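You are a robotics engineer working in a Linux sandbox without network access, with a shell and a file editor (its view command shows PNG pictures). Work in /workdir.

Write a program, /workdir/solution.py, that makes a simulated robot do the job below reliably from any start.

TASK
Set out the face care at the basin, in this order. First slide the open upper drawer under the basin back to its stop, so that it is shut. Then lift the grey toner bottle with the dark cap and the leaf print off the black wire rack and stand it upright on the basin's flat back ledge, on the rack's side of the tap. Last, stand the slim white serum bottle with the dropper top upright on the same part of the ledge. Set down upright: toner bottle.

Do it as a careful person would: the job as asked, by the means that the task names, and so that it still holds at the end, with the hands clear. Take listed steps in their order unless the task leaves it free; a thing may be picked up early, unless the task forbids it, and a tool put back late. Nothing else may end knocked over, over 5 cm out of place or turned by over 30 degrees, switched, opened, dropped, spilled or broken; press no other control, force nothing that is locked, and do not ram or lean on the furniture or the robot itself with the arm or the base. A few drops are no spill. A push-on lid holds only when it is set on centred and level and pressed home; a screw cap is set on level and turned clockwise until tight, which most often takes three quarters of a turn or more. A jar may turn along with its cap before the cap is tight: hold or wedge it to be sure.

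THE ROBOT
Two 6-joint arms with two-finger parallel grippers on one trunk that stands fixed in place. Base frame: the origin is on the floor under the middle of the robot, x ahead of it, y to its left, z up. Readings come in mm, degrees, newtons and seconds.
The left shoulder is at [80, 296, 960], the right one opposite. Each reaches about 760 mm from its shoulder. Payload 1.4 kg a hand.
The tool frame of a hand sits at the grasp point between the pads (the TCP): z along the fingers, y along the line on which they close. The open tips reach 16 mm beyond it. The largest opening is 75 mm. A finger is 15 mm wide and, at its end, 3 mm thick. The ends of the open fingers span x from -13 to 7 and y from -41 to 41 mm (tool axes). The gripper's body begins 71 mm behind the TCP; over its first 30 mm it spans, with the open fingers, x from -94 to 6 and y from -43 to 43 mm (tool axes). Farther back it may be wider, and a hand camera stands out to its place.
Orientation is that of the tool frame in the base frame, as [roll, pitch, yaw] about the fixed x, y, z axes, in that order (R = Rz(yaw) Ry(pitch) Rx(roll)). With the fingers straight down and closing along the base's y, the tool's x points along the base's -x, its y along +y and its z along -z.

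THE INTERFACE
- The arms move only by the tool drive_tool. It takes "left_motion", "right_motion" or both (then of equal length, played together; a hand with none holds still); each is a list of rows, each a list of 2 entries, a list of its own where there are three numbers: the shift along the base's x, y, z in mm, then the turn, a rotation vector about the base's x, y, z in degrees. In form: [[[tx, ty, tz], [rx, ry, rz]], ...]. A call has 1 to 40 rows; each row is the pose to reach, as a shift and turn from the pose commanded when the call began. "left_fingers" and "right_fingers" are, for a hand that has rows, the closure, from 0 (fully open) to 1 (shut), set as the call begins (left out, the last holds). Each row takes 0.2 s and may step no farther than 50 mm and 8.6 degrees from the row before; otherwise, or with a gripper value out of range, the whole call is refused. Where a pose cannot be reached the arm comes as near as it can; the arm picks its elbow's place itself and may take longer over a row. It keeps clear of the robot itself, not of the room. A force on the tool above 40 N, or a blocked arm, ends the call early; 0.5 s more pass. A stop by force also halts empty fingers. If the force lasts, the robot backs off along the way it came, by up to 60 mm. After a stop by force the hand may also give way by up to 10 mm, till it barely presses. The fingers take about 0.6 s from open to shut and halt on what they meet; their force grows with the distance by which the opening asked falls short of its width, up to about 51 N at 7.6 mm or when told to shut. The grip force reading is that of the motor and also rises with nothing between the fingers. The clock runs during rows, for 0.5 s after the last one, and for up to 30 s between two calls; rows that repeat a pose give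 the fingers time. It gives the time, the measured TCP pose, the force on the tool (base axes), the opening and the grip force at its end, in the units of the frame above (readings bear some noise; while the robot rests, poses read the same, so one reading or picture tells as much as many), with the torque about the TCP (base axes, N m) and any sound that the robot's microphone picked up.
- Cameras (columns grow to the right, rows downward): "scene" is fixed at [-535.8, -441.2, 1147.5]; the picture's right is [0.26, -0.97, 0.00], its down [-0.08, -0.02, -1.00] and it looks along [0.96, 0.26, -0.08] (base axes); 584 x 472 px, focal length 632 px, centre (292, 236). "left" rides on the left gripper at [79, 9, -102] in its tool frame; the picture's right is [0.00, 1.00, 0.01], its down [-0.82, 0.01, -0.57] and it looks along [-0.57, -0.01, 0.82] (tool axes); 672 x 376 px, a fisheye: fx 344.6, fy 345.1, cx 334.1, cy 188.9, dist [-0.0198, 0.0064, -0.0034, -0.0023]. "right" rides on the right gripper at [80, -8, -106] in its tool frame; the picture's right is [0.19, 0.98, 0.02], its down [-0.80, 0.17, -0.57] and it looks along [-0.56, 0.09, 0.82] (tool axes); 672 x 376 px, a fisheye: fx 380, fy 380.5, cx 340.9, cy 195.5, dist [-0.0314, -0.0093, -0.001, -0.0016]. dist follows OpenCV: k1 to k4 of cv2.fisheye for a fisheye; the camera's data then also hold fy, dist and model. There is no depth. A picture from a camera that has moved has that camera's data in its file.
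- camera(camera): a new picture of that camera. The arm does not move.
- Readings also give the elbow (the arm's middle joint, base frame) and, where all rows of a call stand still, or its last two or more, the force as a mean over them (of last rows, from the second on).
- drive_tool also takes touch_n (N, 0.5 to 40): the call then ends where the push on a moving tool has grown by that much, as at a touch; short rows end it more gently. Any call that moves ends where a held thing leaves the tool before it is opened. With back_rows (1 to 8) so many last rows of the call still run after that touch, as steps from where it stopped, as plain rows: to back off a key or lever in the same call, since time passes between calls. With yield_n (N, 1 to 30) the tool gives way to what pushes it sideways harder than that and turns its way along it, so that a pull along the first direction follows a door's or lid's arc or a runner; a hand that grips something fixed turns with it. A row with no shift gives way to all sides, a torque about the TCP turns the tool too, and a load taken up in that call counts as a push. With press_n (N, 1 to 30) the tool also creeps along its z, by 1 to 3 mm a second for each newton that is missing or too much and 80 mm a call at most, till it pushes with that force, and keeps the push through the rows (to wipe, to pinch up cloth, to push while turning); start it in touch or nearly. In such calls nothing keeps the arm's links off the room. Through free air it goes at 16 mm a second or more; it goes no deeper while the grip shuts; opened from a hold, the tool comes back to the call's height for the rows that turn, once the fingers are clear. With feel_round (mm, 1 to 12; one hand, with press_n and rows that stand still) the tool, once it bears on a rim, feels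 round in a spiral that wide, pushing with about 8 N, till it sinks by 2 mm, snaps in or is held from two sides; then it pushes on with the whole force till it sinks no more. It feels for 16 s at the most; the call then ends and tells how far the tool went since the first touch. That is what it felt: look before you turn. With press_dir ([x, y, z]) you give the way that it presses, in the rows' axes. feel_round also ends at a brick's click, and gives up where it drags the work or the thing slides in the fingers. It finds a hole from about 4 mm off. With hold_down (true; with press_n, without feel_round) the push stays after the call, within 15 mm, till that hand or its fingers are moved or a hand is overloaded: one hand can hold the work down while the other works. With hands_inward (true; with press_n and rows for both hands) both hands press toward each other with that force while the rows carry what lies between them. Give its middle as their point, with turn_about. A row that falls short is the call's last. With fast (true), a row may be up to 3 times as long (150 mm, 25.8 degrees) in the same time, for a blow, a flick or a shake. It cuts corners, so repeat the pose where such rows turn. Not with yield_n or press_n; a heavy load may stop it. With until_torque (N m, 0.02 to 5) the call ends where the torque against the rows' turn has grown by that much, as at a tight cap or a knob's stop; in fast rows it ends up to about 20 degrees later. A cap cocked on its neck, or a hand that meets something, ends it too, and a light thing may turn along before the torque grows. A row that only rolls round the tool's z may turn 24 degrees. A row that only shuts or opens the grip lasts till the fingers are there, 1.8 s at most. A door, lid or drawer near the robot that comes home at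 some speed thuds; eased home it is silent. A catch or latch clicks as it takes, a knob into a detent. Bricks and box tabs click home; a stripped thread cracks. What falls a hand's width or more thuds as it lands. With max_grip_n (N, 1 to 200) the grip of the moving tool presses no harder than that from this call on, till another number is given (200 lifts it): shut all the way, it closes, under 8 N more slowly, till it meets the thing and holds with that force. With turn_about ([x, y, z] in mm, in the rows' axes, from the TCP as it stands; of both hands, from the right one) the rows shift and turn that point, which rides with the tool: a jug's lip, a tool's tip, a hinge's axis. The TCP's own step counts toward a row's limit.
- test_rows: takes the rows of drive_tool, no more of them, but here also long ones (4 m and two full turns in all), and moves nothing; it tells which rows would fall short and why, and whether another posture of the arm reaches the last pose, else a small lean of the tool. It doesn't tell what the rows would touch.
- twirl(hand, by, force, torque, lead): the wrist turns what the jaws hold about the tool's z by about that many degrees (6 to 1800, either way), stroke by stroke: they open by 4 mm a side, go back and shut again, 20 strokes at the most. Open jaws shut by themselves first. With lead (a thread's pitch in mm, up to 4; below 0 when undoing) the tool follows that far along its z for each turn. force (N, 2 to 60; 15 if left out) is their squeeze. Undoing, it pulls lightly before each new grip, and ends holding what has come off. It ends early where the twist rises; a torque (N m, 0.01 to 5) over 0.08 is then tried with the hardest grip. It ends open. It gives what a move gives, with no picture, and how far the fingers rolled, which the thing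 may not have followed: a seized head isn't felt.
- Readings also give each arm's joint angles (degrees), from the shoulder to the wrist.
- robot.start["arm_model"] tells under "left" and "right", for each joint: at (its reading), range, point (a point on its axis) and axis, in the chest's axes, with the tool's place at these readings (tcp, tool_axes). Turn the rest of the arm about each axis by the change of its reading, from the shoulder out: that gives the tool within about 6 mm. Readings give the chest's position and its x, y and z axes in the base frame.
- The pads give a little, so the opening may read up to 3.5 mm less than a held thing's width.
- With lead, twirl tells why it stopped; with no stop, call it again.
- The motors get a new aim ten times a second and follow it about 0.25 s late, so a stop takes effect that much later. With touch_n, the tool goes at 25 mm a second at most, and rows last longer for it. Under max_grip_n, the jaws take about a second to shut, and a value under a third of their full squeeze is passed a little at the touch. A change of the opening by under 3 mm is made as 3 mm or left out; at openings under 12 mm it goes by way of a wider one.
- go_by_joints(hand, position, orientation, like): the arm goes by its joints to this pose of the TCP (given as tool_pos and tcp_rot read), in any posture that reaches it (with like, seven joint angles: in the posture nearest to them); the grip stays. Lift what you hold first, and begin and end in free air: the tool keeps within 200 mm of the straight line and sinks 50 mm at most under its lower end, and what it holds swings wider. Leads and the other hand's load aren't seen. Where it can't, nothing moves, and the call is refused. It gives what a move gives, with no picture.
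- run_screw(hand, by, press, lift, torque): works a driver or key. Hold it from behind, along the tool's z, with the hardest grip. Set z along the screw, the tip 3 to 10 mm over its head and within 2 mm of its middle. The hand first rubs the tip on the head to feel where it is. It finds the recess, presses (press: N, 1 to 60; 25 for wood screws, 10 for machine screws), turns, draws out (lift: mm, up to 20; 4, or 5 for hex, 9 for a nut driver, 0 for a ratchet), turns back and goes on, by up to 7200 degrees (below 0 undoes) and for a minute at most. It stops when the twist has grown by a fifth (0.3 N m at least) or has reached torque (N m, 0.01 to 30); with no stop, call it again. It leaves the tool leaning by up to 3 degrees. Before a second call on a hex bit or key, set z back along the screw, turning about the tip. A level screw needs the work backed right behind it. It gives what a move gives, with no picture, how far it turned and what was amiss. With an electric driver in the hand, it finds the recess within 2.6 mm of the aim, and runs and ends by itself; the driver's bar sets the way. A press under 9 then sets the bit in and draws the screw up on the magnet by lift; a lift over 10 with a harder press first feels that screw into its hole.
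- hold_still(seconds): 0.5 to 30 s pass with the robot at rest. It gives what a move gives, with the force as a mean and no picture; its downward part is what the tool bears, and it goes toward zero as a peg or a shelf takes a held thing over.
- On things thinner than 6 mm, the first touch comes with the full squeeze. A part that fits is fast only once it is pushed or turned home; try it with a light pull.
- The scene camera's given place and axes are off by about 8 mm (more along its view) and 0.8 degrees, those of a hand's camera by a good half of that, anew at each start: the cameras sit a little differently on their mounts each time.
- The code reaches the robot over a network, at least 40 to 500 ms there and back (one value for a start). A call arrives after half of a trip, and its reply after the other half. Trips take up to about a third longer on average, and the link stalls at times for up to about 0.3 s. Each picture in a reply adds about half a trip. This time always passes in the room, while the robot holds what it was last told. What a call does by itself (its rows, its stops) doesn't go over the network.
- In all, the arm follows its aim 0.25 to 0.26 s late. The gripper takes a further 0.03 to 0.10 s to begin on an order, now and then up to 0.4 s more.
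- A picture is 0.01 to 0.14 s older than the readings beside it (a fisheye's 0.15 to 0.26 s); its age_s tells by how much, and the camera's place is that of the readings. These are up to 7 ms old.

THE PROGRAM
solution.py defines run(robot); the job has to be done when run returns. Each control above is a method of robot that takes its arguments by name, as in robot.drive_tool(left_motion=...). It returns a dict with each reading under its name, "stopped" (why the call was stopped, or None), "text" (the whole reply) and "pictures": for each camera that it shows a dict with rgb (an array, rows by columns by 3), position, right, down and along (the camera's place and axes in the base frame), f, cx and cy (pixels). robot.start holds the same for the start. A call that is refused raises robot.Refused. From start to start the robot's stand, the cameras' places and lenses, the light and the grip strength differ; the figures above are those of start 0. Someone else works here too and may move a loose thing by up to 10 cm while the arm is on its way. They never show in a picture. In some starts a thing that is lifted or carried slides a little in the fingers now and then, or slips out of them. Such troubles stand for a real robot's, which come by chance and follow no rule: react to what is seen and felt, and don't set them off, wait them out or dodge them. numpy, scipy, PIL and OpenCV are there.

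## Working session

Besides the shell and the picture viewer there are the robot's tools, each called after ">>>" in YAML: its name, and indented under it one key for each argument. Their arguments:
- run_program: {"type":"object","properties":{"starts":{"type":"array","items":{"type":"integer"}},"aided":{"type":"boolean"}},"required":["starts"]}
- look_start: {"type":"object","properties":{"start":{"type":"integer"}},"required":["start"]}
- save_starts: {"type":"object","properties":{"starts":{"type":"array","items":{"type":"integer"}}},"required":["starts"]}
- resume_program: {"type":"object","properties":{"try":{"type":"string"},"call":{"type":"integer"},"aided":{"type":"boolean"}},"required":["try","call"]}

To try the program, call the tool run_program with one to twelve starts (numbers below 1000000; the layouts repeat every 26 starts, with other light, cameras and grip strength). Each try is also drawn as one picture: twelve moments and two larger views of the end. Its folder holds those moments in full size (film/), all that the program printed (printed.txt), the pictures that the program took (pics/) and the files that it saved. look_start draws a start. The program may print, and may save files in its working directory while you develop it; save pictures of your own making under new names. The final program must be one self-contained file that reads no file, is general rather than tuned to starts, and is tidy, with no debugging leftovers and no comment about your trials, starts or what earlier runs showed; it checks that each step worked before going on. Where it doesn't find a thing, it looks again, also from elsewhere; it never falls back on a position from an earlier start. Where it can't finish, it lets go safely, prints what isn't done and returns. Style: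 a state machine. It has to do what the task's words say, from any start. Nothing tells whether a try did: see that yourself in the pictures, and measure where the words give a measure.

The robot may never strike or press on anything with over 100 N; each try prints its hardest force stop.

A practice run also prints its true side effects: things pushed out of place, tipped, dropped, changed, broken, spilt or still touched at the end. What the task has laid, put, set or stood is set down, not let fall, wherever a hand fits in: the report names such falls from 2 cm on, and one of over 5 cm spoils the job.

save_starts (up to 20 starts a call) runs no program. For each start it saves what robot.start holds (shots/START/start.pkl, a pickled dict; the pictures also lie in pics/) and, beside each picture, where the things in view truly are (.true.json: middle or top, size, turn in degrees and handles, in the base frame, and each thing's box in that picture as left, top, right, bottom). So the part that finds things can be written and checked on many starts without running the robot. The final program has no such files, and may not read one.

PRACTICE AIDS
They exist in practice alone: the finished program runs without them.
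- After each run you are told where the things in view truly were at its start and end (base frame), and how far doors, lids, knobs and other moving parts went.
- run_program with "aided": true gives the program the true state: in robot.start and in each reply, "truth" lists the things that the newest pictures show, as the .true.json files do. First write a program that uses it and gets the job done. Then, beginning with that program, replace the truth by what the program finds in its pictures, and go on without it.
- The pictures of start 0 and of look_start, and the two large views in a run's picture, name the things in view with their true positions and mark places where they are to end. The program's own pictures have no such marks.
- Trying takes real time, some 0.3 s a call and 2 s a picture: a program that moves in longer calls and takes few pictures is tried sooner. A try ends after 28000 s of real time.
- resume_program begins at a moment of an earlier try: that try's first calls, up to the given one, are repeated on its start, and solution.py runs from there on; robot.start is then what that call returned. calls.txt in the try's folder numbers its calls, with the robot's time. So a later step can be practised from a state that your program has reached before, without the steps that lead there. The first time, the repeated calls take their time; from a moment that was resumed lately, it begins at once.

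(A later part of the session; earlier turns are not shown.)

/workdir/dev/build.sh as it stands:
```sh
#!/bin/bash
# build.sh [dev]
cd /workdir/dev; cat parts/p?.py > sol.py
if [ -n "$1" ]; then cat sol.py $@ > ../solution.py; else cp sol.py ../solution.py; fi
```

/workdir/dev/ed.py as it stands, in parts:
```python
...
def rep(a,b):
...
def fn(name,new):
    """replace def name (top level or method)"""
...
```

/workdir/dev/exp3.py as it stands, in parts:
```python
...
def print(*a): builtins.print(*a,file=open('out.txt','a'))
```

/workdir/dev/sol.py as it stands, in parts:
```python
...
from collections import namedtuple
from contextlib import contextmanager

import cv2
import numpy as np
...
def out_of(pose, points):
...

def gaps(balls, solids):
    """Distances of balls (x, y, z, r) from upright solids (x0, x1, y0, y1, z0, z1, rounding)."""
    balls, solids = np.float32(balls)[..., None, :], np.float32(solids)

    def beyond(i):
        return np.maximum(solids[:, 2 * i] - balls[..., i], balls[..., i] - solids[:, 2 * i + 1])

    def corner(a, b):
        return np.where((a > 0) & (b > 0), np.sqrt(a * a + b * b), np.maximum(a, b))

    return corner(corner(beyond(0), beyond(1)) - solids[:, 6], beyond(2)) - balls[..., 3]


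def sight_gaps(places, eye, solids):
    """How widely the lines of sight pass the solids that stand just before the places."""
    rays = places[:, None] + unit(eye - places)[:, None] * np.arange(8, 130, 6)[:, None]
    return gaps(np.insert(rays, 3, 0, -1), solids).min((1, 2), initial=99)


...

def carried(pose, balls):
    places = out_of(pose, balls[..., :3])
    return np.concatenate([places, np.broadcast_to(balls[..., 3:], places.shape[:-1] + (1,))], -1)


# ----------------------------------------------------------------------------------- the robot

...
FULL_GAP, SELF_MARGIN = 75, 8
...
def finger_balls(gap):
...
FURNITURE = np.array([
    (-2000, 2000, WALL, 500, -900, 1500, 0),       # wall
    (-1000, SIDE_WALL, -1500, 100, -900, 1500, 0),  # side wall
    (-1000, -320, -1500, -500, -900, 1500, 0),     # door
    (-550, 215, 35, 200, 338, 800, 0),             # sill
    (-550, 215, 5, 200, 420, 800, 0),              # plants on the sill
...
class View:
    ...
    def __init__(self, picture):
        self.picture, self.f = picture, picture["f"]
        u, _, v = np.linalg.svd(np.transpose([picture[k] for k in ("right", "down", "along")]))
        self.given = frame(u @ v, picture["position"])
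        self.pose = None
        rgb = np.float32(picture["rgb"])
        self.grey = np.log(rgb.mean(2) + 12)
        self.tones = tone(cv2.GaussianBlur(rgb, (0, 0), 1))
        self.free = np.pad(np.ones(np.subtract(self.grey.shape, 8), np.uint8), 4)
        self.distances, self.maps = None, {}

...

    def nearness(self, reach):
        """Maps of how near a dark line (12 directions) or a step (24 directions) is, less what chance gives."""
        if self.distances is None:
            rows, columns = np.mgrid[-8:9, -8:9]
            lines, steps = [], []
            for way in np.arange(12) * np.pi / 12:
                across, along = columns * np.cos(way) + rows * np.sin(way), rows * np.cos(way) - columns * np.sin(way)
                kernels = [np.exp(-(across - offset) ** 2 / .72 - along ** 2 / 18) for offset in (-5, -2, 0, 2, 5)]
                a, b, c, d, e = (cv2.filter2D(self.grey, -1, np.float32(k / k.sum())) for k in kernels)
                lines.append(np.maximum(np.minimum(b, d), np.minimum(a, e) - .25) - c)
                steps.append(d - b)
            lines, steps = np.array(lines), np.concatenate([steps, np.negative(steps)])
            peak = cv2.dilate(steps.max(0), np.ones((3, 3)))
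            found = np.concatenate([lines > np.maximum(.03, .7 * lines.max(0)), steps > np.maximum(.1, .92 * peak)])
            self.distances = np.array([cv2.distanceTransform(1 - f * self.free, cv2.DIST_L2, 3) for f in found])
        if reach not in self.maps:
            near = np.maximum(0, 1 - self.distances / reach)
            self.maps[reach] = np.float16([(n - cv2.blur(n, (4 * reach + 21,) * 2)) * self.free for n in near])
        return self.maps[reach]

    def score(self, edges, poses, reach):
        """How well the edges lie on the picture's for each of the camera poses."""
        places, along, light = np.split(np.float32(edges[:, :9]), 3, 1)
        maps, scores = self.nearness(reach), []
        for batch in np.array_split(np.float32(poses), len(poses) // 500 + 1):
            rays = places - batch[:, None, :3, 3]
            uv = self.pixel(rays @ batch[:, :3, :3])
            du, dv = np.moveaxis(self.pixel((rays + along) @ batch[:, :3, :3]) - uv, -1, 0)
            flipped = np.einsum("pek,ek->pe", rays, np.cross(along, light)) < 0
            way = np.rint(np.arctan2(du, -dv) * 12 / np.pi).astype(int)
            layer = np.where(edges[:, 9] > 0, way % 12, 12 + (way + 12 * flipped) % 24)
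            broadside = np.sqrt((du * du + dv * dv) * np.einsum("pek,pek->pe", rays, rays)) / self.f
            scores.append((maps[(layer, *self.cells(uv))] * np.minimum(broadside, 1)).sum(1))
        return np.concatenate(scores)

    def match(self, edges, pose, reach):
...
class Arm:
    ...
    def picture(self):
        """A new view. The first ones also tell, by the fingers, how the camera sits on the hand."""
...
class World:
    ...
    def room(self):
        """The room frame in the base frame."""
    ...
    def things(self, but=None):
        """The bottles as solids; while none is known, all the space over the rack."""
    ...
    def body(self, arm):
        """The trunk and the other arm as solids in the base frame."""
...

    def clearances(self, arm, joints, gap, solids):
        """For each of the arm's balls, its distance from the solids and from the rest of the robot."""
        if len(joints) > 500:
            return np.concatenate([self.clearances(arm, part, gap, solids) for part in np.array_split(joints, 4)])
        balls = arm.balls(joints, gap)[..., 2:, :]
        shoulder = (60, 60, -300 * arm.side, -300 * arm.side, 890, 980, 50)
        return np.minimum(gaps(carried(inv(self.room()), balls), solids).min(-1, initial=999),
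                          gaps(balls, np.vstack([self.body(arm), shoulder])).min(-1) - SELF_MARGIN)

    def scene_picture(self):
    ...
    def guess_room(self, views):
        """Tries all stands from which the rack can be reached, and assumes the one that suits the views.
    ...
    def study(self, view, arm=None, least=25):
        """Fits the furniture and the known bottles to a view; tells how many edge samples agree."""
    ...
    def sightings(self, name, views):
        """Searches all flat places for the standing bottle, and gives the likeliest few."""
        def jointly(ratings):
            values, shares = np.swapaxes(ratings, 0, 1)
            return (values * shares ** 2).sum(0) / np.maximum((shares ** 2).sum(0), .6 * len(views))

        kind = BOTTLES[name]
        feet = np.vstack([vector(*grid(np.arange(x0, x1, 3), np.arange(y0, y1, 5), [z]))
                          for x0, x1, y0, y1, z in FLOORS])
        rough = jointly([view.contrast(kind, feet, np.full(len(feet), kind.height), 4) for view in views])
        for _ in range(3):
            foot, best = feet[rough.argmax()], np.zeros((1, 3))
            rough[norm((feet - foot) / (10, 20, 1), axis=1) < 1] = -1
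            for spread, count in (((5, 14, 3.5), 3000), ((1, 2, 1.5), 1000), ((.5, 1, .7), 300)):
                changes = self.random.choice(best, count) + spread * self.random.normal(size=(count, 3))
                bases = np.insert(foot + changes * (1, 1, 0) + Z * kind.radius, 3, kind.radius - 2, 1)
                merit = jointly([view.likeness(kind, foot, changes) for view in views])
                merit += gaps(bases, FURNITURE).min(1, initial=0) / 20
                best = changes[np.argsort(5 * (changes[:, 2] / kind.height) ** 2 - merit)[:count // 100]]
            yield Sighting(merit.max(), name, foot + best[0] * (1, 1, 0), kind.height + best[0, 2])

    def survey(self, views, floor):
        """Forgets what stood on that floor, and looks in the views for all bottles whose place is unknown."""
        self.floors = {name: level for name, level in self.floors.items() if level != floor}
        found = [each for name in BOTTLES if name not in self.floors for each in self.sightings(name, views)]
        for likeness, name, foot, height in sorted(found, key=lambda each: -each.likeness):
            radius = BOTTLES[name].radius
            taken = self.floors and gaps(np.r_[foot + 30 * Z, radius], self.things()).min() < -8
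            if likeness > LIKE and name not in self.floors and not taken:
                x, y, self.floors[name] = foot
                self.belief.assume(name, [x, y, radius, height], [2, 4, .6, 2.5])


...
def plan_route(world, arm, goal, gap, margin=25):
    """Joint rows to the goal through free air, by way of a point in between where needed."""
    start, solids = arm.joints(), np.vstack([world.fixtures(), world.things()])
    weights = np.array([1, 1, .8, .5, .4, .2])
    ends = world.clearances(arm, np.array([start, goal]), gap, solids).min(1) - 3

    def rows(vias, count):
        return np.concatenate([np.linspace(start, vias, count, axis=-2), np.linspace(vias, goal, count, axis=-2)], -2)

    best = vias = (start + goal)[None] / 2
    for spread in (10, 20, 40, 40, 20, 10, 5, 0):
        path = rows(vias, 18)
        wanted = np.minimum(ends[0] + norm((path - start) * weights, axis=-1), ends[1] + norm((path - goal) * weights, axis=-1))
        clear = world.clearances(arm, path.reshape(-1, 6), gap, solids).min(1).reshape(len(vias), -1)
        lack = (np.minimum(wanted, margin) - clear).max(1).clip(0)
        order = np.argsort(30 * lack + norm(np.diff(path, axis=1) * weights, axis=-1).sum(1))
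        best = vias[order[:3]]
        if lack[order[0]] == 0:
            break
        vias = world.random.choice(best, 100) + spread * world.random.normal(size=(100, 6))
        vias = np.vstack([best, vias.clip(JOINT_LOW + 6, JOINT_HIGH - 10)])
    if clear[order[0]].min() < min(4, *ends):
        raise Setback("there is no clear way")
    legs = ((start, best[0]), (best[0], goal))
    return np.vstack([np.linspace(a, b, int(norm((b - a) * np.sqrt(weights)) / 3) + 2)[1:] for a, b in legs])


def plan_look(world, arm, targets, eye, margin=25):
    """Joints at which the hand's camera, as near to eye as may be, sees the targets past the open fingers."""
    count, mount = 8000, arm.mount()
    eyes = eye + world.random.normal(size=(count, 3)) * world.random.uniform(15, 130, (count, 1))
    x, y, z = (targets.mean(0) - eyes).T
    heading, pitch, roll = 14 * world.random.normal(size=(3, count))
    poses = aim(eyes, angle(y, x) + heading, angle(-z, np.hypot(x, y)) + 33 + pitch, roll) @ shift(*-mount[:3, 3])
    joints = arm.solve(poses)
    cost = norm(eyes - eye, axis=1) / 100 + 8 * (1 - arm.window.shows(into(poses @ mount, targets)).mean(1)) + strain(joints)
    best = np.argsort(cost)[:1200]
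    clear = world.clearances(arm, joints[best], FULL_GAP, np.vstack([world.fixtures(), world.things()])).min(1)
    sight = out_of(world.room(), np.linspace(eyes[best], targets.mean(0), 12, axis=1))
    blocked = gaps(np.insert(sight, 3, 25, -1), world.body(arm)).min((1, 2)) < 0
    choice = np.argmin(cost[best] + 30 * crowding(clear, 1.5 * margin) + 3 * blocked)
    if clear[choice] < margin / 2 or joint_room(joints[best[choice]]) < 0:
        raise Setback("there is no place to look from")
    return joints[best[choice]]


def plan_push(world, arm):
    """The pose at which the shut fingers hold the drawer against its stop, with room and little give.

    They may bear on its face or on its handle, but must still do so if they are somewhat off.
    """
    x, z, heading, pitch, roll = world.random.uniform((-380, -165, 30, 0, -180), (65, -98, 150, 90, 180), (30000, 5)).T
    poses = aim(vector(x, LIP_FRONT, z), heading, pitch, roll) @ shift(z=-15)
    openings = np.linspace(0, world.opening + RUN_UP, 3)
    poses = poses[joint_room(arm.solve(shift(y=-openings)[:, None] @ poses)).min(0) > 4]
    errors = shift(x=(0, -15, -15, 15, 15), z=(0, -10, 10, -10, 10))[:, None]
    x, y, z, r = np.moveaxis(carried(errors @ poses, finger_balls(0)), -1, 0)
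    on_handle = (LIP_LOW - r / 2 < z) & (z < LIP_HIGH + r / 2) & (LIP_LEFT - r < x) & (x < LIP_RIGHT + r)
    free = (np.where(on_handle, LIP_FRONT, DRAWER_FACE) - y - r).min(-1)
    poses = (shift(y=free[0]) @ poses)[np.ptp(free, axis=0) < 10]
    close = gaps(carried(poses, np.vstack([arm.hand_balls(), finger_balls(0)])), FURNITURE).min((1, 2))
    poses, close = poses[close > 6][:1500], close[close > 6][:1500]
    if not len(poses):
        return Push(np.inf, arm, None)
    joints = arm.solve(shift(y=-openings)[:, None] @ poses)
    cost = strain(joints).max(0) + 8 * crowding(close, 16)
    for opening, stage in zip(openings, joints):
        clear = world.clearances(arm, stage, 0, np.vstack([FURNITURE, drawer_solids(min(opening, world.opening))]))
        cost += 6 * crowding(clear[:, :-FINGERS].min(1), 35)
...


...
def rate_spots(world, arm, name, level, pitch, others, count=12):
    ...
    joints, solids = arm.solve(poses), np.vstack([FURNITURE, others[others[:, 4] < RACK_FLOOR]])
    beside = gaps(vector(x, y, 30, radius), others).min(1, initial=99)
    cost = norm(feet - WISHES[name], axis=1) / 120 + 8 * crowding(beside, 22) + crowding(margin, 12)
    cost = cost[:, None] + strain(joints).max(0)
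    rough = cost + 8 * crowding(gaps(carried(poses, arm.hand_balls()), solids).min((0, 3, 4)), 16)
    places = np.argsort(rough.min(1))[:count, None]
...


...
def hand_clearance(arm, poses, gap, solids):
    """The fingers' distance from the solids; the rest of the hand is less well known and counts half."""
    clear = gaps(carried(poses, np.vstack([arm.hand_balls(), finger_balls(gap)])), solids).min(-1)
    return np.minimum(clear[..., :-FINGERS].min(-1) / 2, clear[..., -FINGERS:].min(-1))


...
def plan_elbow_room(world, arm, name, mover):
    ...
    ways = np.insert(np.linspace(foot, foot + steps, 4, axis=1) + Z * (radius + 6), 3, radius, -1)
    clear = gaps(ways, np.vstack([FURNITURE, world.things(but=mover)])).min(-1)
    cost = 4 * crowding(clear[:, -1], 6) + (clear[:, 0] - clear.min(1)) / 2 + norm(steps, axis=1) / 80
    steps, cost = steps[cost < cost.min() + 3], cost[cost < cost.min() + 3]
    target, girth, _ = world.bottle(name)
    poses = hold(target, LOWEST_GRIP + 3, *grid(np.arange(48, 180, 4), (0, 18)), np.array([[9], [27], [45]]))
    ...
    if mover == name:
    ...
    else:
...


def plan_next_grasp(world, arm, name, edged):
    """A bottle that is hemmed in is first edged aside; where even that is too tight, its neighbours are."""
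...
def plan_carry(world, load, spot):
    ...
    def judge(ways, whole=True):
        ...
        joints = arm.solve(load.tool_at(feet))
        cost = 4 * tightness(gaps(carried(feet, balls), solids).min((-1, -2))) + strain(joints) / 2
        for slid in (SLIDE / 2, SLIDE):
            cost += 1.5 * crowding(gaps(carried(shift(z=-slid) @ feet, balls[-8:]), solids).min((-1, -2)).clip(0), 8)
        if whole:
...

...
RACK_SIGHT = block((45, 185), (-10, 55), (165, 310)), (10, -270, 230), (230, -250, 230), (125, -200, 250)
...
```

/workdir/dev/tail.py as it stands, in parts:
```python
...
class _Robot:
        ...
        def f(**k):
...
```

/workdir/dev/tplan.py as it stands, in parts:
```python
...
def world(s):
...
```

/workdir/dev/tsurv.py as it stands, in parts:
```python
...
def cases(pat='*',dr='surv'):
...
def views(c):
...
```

```bash
cd /workdir/dev && python3 - <<'E'
from ed import *
fn('gaps(','''
def gaps(balls, solids):
    """Distances of balls (x, y, z, r) from the nearest of the upright solids (x0, x1, y0, y1, z0, z1, rounding)."""
    def corner(a, b):
        return np.where((a > 0) & (b > 0), np.sqrt(a * a + b * b), np.maximum(a, b))

    x0, x1, y0, y1, z0, z1, rounding = np.float32(solids.T[..., None])
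    flat, parts = np.float32(balls).reshape(-1, 4).T.copy(), []
    for x, y, z, r in np.array_split(flat, flat.size * len(solids) // 200000 + 1, axis=1):
        aside = corner(np.maximum(x0 - x, x - x1), np.maximum(y0 - y, y - y1)) - rounding
        parts.append(corner(aside, np.maximum(z0 - z, z - z1)).min(0, initial=999) - r)
    return np.concatenate(parts).reshape(balls.shape[:-1])
''')
rep('solids).min((1, 2), initial=99)','solids).min(1)')
fn('clearances(','''
    def clearances(self, arm, joints, gap, solids):
        """For each of the arm's balls, its distance from the solids and from the rest of the robot."""
        balls = arm.balls(joints, gap)[..., 2:, :]
        shoulder = (60, 60, -300 * arm.side, -300 * arm.side, 890, 980, 50)
        return np.minimum(gaps(carried(inv(self.room()), balls), solids),
                          gaps(balls, np.vstack([self.body(arm), shoulder])) - SELF_MARGIN)
''')
rep('gaps(bases, FURNITURE).min(1, initial=0) / 20','gaps(bases, FURNITURE).clip(max=0) / 20')
rep('self.things()).min() < -8','self.things()) < -8')
rep('world.body(arm)).min((1, 2)) < 0','world.body(arm)).min(1) < 0')
rep('FURNITURE).min((1, 2))\n    poses, close','FURNITURE).min(1)\n    poses, close')
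rep('others).min(1, initial=99)','others)')
rep('solids).min((0, 3, 4)), 16)','solids).min((0, 3)), 16)')
rep('finger_balls(gap)])), solids).min(-1)','finger_balls(gap)])), solids)')
rep('world.things(but=mover)])).min(-1)','world.things(but=mover)]))')
rep('balls), solids).min((-1, -2)))','balls), solids).min(-1))')
rep('solids).min((-1, -2)).clip(0)','solids).min(-1).clip(0)')
rep('''    steps, cost = steps[cost < cost.min() + 3], cost[cost < cost.min() + 3]
''','''    kept = world.random.permutation(np.flatnonzero(cost < cost.min() + 3))[:150]
    steps, cost = steps[kept], cost[kept]
''')
fn('carried(','''
def carried(pose, balls):
    balls = np.float32(balls)
    places = out_of(np.float32(pose), balls[..., :3])
    return np.concatenate([places, np.broadcast_to(balls[..., 3:], places.shape[:-1] + (1,))], -1)
''')
fn('nearness(','''
    @cached_property
    def distances(self):
        """Quarter pixels to the nearest dark line (12 directions) and step (24 directions)."""
        rows, columns = np.mgrid[-8:9, -8:9]
        lines, steps = [], []
        for way in np.arange(12) * np.pi / 12:
            across, along = columns * np.cos(way) + rows * np.sin(way), rows * np.cos(way) - columns * np.sin(way)
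            kernels = [np.exp(-(across - offset) ** 2 / .72 - along ** 2 / 18) for offset in (-5, -2, 0, 2, 5)]
            a, b, c, d, e = (cv2.filter2D(self.grey, -1, np.float32(k / k.sum())) for k in kernels)
            lines.append(np.maximum(np.minimum(b, d), np.minimum(a, e) - .25) - c)
            steps.append(d - b)
        least_line = np.maximum(.03, .7 * np.max(lines, 0))
        least_step = np.maximum(.1, .92 * cv2.dilate(np.abs(steps).max(0), np.ones((3, 3))))
        found = [line > least_line for line in lines] + [sign * step > least_step for sign in (1, -1) for step in steps]
        return [cv2.convertScaleAbs(cv2.distanceTransform(1 - f * self.free, cv2.DIST_L2, 3), alpha=4) for f in found]

    def nearness(self, reach):
        """Maps of how near (in percent) each kind of edge is, less what chance gives."""
        if reach != self.reach:
            self.reach, self.maps = reach, np.zeros((36, *self.grey.shape), np.int8)
            for layer, distance in zip(self.maps, self.distances):
                near = np.maximum(0, 100 - np.float32(distance) * 25 / reach)
                layer[:] = np.rint(near - cv2.blur(near, (4 * reach + 21,) * 2)) * self.free
        return self.maps
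''')
rep('self.distances, self.maps = None, {}','self.reach = self.maps = None')
rep('        return np.concatenate(scores)\n','        return np.concatenate(scores) / 100\n')
rep('from contextlib import contextmanager\n','from contextlib import contextmanager\nfrom functools import cached_property\n')
E
./build.sh tail.py; grep -n "gaps(" sol.py | grep "min((" | cut -c1-150
cat > mem2.py <<'E'
from tplan import *
import tracemalloc, pickle, tsurv
tracemalloc.start()
def T(lab,f):
    tracemalloc.reset_peak(); t=time.time(); r=f(); print(lab,[x>>20 for x in tracemalloc.get_traced_memory()],round(time.time()-t,1)); return r
w=world(19); d=w.robot.start; v=w.scene_picture(); r0=w.belief['room'].copy()
T('guess',lambda:w.guess_room([v]+[a.picture() for a in w.arms])); T('study',lambda:w.study(v,least=120)); print(w.belief['room']-r0)
w=world(19); a=w.arms[0]; T('push',lambda:plan_push(w,a)); w.opening=0
J=T('look',lambda:plan_look(w,a,*RACK_SIGHT[:2])); T('route',lambda:plan_route(w,a,J,75)); T('grasp',lambda:plan_next_grasp(w,a,'toner',set()))
cs=next(tsurv.cases('014_start45')); vs=tsurv.views(cs); T('survey',lambda:w.survey(vs,164))
E
OMP_NUM_THREADS=1 python3 mem2.py
```

```text
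1072:    rough = cost + 8 * crowding(gaps(carried(poses, arm.hand_balls()), solids).min((0, 3)), 16)
guess [34, 187] 7.0
study [34, 49] 0.4
[-19.9 -17.   -2.1  -0.9]
push [44, 101] 0.2
look [44, 84] 0.1
route [44, 45] 0.0
grasp [44, 90] 10.0
survey [89, 133] 3.9
```

```bash
cd /workdir/dev && python3 sm.py 015 36 2 43 38 41 46; grep -n -B3 -A4 "^recover" ../runs/015_start43/out.txt | cut -c1-170; grep -n -A16 "^push_drawer" ../runs/015_start43/out.txt | cut -c1-100 | head -22
```

```text
== 015_start2
pushF9 
  | g22.1 e0.1 T(1.00,0.2,0.) s0.9 ft[65.8 36.6 164.1] 
  | g38.2 T(0.76,0.5,-1.1) l0.5 c-1.6 carry{ton: 2} T(0.93,-1.4,0.) s2.2 ft[-48.6 0.8 -1.2] 
  | g25.9 T(0.93,0.3,-0.2) l0.6 c-0.2 T(1.05,1.2,-0.1) s0.1 ft[51. -12.7 0.9]
== 015_start36
pushF15 
  | g20.9 e0.3 T(1.06,-0.4,1.2) s0.3 ft[65.7 36.9 164.2] 
  | g36.1 T(0.50,1.7,-2.1) l0.3 c-7.7 carry{ton: 3} T(0.93,-3.8,-0.9) s-1.3 ft[-49.3 0.7 1.8] set_d{ton: 2} 
  | g23.9 T(0.93,0.2,0.2) l0.2 c0.1 T(1.03,0.3,0.2) s2.1 ft[41.9 -14.2 -1.6]
== 015_start38
pushF10 
  | g21.7 e0.4 T(1.23,0.1,0.7) s ft[74.7 40.1 164. ] set_d{ton: 2} relea{ton: 2} 
  | g38.2 T(0.72,-1.5,-0.4) l-1.1 c1.2 T(0.90,-1.2,-1.4) s0.4 ft[-50.8 2.3 0.6] set_d{ton: 2} relea{ton: 2} 
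  | g24.3 T(0.89,0.2,0.) l0.3 c0.8 T(1.08,0.1,-0.1) s1.5 ft[8.3 -13.3 -1. ]
== 015_start41
pushF9 
  | g21.6 e T(1.18,-1.,1.1) s2.7 ft[68.3 41.7 163.3] set_d{ton: 2} relea{ton: 2} 
  | g37.6 T(0.72,-0.7,0.2) l1.2 c1.1 T(0.94,-0.4,-0.2) s1.4 ft[-51.9 13.4 -0.4] 
  | g24.3 T(0.92,0.2,0.2) l0.9 c T(1.01,-0.2,-0.1) s ft[9.5 1. -1. ] set_d{ser: 2}
== 015_start43
pushF8 RECOVER 
  | g22.8 T(0.83,-0.3,0.8) ft[147.5 37. 166.7] set_d{wat: 2} 
  | g27.2 T(0.83,0.5,-0.2) ft[83.6 1.5 164. ] set_d{sha: 2} relea{sha: 2} 
  | g35.6 T(0.57,-34.8,-0.8) l-39.4 lift{ton: 2} T(0.96,-34.,-0.4) s-5.1 ft[83.7 43.2 170.2] set_d{ton: 2} relea{ton: 2} 
  | g35.2 T(0.53,-1.9,-1.2) l-1.6 lift{ton: 2} RECOVER T(1.01,-1.5,-1.7) T(0.96,-1.6,-2.) l1.1 lift{ton: 3} c-1.4 carry{ton: 2} T(0.70,-5.7,-1.6) s0.7 ft[46.2 -21. -0.7] set_d{ton: 3} relea{ton: 2} 
  | g24.8 T(0.89,0.4,-0.2) l0.1 c-4.2 T(1.05,0.2,-0.1) s1.8 ft[-33.1 -29.2 0.2]
== 015_start46
pushF11 
  | g21.0 e-0.2 T(1.22,-0.1,-0.2) s0.4 ft[67.2 39.9 164.1] 
  | g35.8 T(0.75,0.7,-0.1) l0.1 c-0.3 T(0.89,1.1,-0.6) s0.4 ft[-51.9 14. -0.9] 
  | g25.5 T(0.99,-13.2,0.) l T(1.17,-13.3,0.4) s-0.8 ft[167.3 16.8 164.8] set_d{ser: 2} relea{ser: 2} 
  | g25.5 T(0.81,-0.,-0.2) l-0.9 c0.3 T(1.05,0.5,-0.1) s0.8 ft[9.4 1.9 -0.8]
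33- 23 t51 r 30 [-24.6 -463.3 51.1 99.4 63.4 29.8] F [-10 1 0] g 75.20 dr -0.0 
34- v07 n 232 jump [-2. 0.7 0.2]
35- opening 26.00
36:recover
37- 25 t53 r 1 [-25.5 -460.7 53.3 100.1 63. 30.9] F [-3 -1 0] g 75.20 dr -0.0 
38-measure_drawer
39- push right 1.61 [-45. -399. -91.2 97. 37.7 -167.6]
40- push left 1.87 [-192.6 -373.6 -125. 102.8 13.4 -109.5]
--
222- 136 t344 r 2 [84.1 33.2 265.6 95.7 0.5 -0.6] F [6 -7 -4] g 35.20 foot [82.6 43.3 218.7] true[-0.2 3.3 -1.7] 
223- 137 t345 r 2 [81.4 33.1 257.7 95.9 1.4 -1.3] F [8 -7 -3] g 35.20 tontilt 2 foot [80.5 42.5 210.6] true[-0.9 2.8 -1.6] 
224-carry
225:recover
226- v49 track 1.01 [0.6 0.1 -1.5 1. -1.7 1.4] 1112
227-lift
228- 139 t352 r 2 [82.9 31.6 244.9 99.6 2.8 -1.9] F [-6 5 0] g 35.20 tontilt 3 foot [81.8 40.9 198. ] true[0.4 -0.1 0.1] 
229- v50 track 0.96 [0.4 0. -1.6 1.1 -2. 1.1] 1120
15:push_drawer
16- push right 1.68 [60.4 -373.5 -97.4 97.7 23.9 -131.5]
17- 8 t23 r 4 [-77.3 -503.6 45.5 110.9 64.4 31.8] F [7 0 -1] g 0.00 dr 80.0 
18- 9 t30 r 30 [63. -477.6 -99.6 97.5 24.1 -131.9] F [0 1 2] g 0.00 dr 80.0 
19- 10 t31 r 1 [61.2 -477.3 -99.7 97.8 24. -131.6] F [3 1 1] g 0.00 dr 80.0 
20- 11 t32 r 1 [62.2 -462.3 -100.1 97.4 23.9 -131.9] F [-5 -4 -5] g 0.00 dr 80.0 
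21- 12 t33 r 1 [61.5 -453.5 -99.4 98.2 23.9 -131.8] F [-3 -6 -3] g 0.00 dr 77.7 
22- 13 t34 r 1 [61.4 -439.5 -99.9 98.3 23.9 -131.7] F [-3 -5 -5] g 0.00 dr 64.0 
23- 14 t35 r 1 [61.7 -424.5 -99.6 98.3 24.2 -131.8] F [-3 -4 -2] g 0.00 dr 49.4 
24- 15 t36 r 1 [61.5 -412.6 -99.9 98.2 24. -131.7] F [1 -2 -2] g 0.00 dr 37.9 
25- 16 t37 r 1 [61.3 -403.1 -100.1 98.1 24. -132.1] F [-2 -4 -4] g 0.00 dr 28.6 
26- 17 t38 r 1 [61.3 -396.3 -100.3 98.1 24. -132.2] F [-4 -5 -5] g 0.00 dr 22.2 
27- 18 t39 r 1 [62.9 -384.6 -99.9 97.5 23.9 -132.2] F [-5 -3 -5] g 0.00 dr 0.1 heard: thud
28- 19 t40 r 1 [61.6 -379.6 -99.1 97.5 23.6 -132. ] F [-4 -1 -4] g 0.00 dr 0.1 
29- 20 t41 r 1 [62.7 -373.9 -98.2 97.7 23.5 -132. ] F [-2 -1 -5] g 0.00 dr -0.0 
30- 21 t42 r 1 [62.9 -373.4 -98.7 97.5 23.6 -132.4] F [4 -6 -1] g 0.00 dr -0.0 
31- 22 t44 r 8 [59. -433.8 -94.9 97.6 23.9 -131.1] F [2 3 3] g 0.00 dr -0.0 
```

```bash
cd /workdir/dev && sed -n '214,246p' ../runs/015_start43/out.txt | cut -c1-150; python3 pv.py 015_start43 2 v07 v08 && echo ok
```

```text
 v46 n 112 jump [2.2 0. -0.3] to[84.8 37.2 19.8 116.8] se[163.2 -1.9 13.2 121.4]
 130 t330 r 5 [85.3 28. 209.7 92.1 -0.2 0.1] F [6 -7 -1] g 56.80 
 v47 n 90 jump [1.3 -0.2 -0.4] to[84.8 37.3 19.8 116.8] se[162.8 -1.6 13.2 121.5]
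grip
 132 t334 r 4 [85.2 27.6 209. 92. 0. -0.2] F [4 -3 1] g 35.20 
lift
 134 t341 r 6 [80.7 34.2 248. 97.2 0.5 -0.6] F [8 -10 -4] g 35.20 foot [79.9 43.5 203. ] true[0.7 -0.6 -1. ] 
 v48 track 0.53 [-0.1 -0. -1.9 1. -1.2 1.4] 957
 136 t344 r 2 [84.1 33.2 265.6 95.7 0.5 -0.6] F [6 -7 -4] g 35.20 foot [82.6 43.3 218.7] true[-0.2 3.3 -1.7] 
 137 t345 r 2 [81.4 33.1 257.7 95.9 1.4 -1.3] F [8 -7 -3] g 35.20 tontilt 2 foot [80.5 42.5 210.6] true[-0.9 2.8 -1.6] 
carry
recover
 v49 track 1.01 [0.6 0.1 -1.5 1. -1.7 1.4] 1112
lift
 139 t352 r 2 [82.9 31.6 244.9 99.6 2.8 -1.9] F [-6 5 0] g 35.20 tontilt 3 foot [81.8 40.9 198. ] true[0.4 -0.1 0.1] 
 v50 track 0.96 [0.4 0. -1.6 1.1 -2. 1.1] 1120
 141 t355 r 3 [84.1 31.3 253.8 99.7 2.3 -1.5] F [-3 4 -2] g 35.20 tontilt 3 foot [82.5 41. 206.9] true[1.1 -0.4 1.1] 
carry
 142 t364 r 39 [56.3 -29.5 84.1 132. 1.3 -1.2] F [4 -5 1] g 35.20 tontilt 2 foot [49.2 -21.6 37.4] true[1. -0.4 -1.4] 
set_down
 v51 track 0.70 [-0.1 0.1 -5.7 1.6 -1.6 2.3] 1447
 v52 n 217 jump [-0.4 -0.1 -0.3] se[162.9 -1.6 13.2 121.5]
 144 t366 r 2 [54.9 -28.6 84.7 130.9 1.3 -1.6] F [5 -6 0] g 35.20 tontilt 3 foot [48.5 -21.3 33.8] true[0.6 0.5 0.2] 
 145 t368 r 1 [54.4 -29.2 84.9 130.8 1.2 -1.9] F [-1 2 -1] g 35.20 tontilt 3 foot [48.1 -21.7 34. ] true[0.4 0.5 -0. ] 
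 146 t368 r 1 [55. -29.9 82.3 130.8 1.4 -1.8] F [0 1 0] g 35.20 tontilt 3 foot [48.7 -22.6 31.4] true[0.5 0.3 0.6] 
 147 t370 r 4 [54. -30.9 70.8 130.8 1.7 -1.8] F [1 -1 1] g 35.20 tontilt 3 foot [47.8 -23.7 19.9] true[0.7 0.7 0.1] 
 148 t372 r 4 [54.1 -31.1 59.5 130.4 1.9 -1.7] F [1 -1 1] g 35.20 tontilt 3 foot [48.1 -24.2 8.4] true[1.2 0.1 0.6] 
 149 t373 r 2 [54.1 -30.8 56.5 130.4 1.8 -1.8] F [0 0 0] g 35.20 tontilt 3 foot [48.1 -23.7 5.5] true[0.5 -0.8 0.5] 
 150 t374 r 2 [54.3 -31.1 53. 130.4 1.8 -1.8] F [-1 1 0] g 35.20 tontilt 3 foot [48.3 -23.9 2. ] true[0.3 -0.6 -0. ] 
 151 t375 r 2 [53.9 -31. 50.8 130.4 1.6 -1.8] F [1 0 1] g 35.20 tontilt 3 foot [47.9 -23.8 -0.2] true[0.6 -0.7 0.2] 
 152 t376 r 2 [53.7 -30.7 50.5 130.3 1.1 -1.8] F [1 -2 2] g 35.20 tontilt 3 foot [47.3 -23.1 -0.3] true[0.2 -0.1 0.3] 
 153 t377 r 3 [53.8 -30.5 49.9 130.6 0.6 -2. ] F [3 -4 4] g 35.20 tontilt 3 foot [47.2 -22.5 -0.9] true[0.1 -0.3 0.9] 
 154 t379 r 3 [52.9 -29.2 50. 130.5 0.3 -2. ] F [3 -5 1] g 35.20 tontilt 2 foot [46.2 -21. -0.7] true[-0.4 -0. 0.7] 
ok
```

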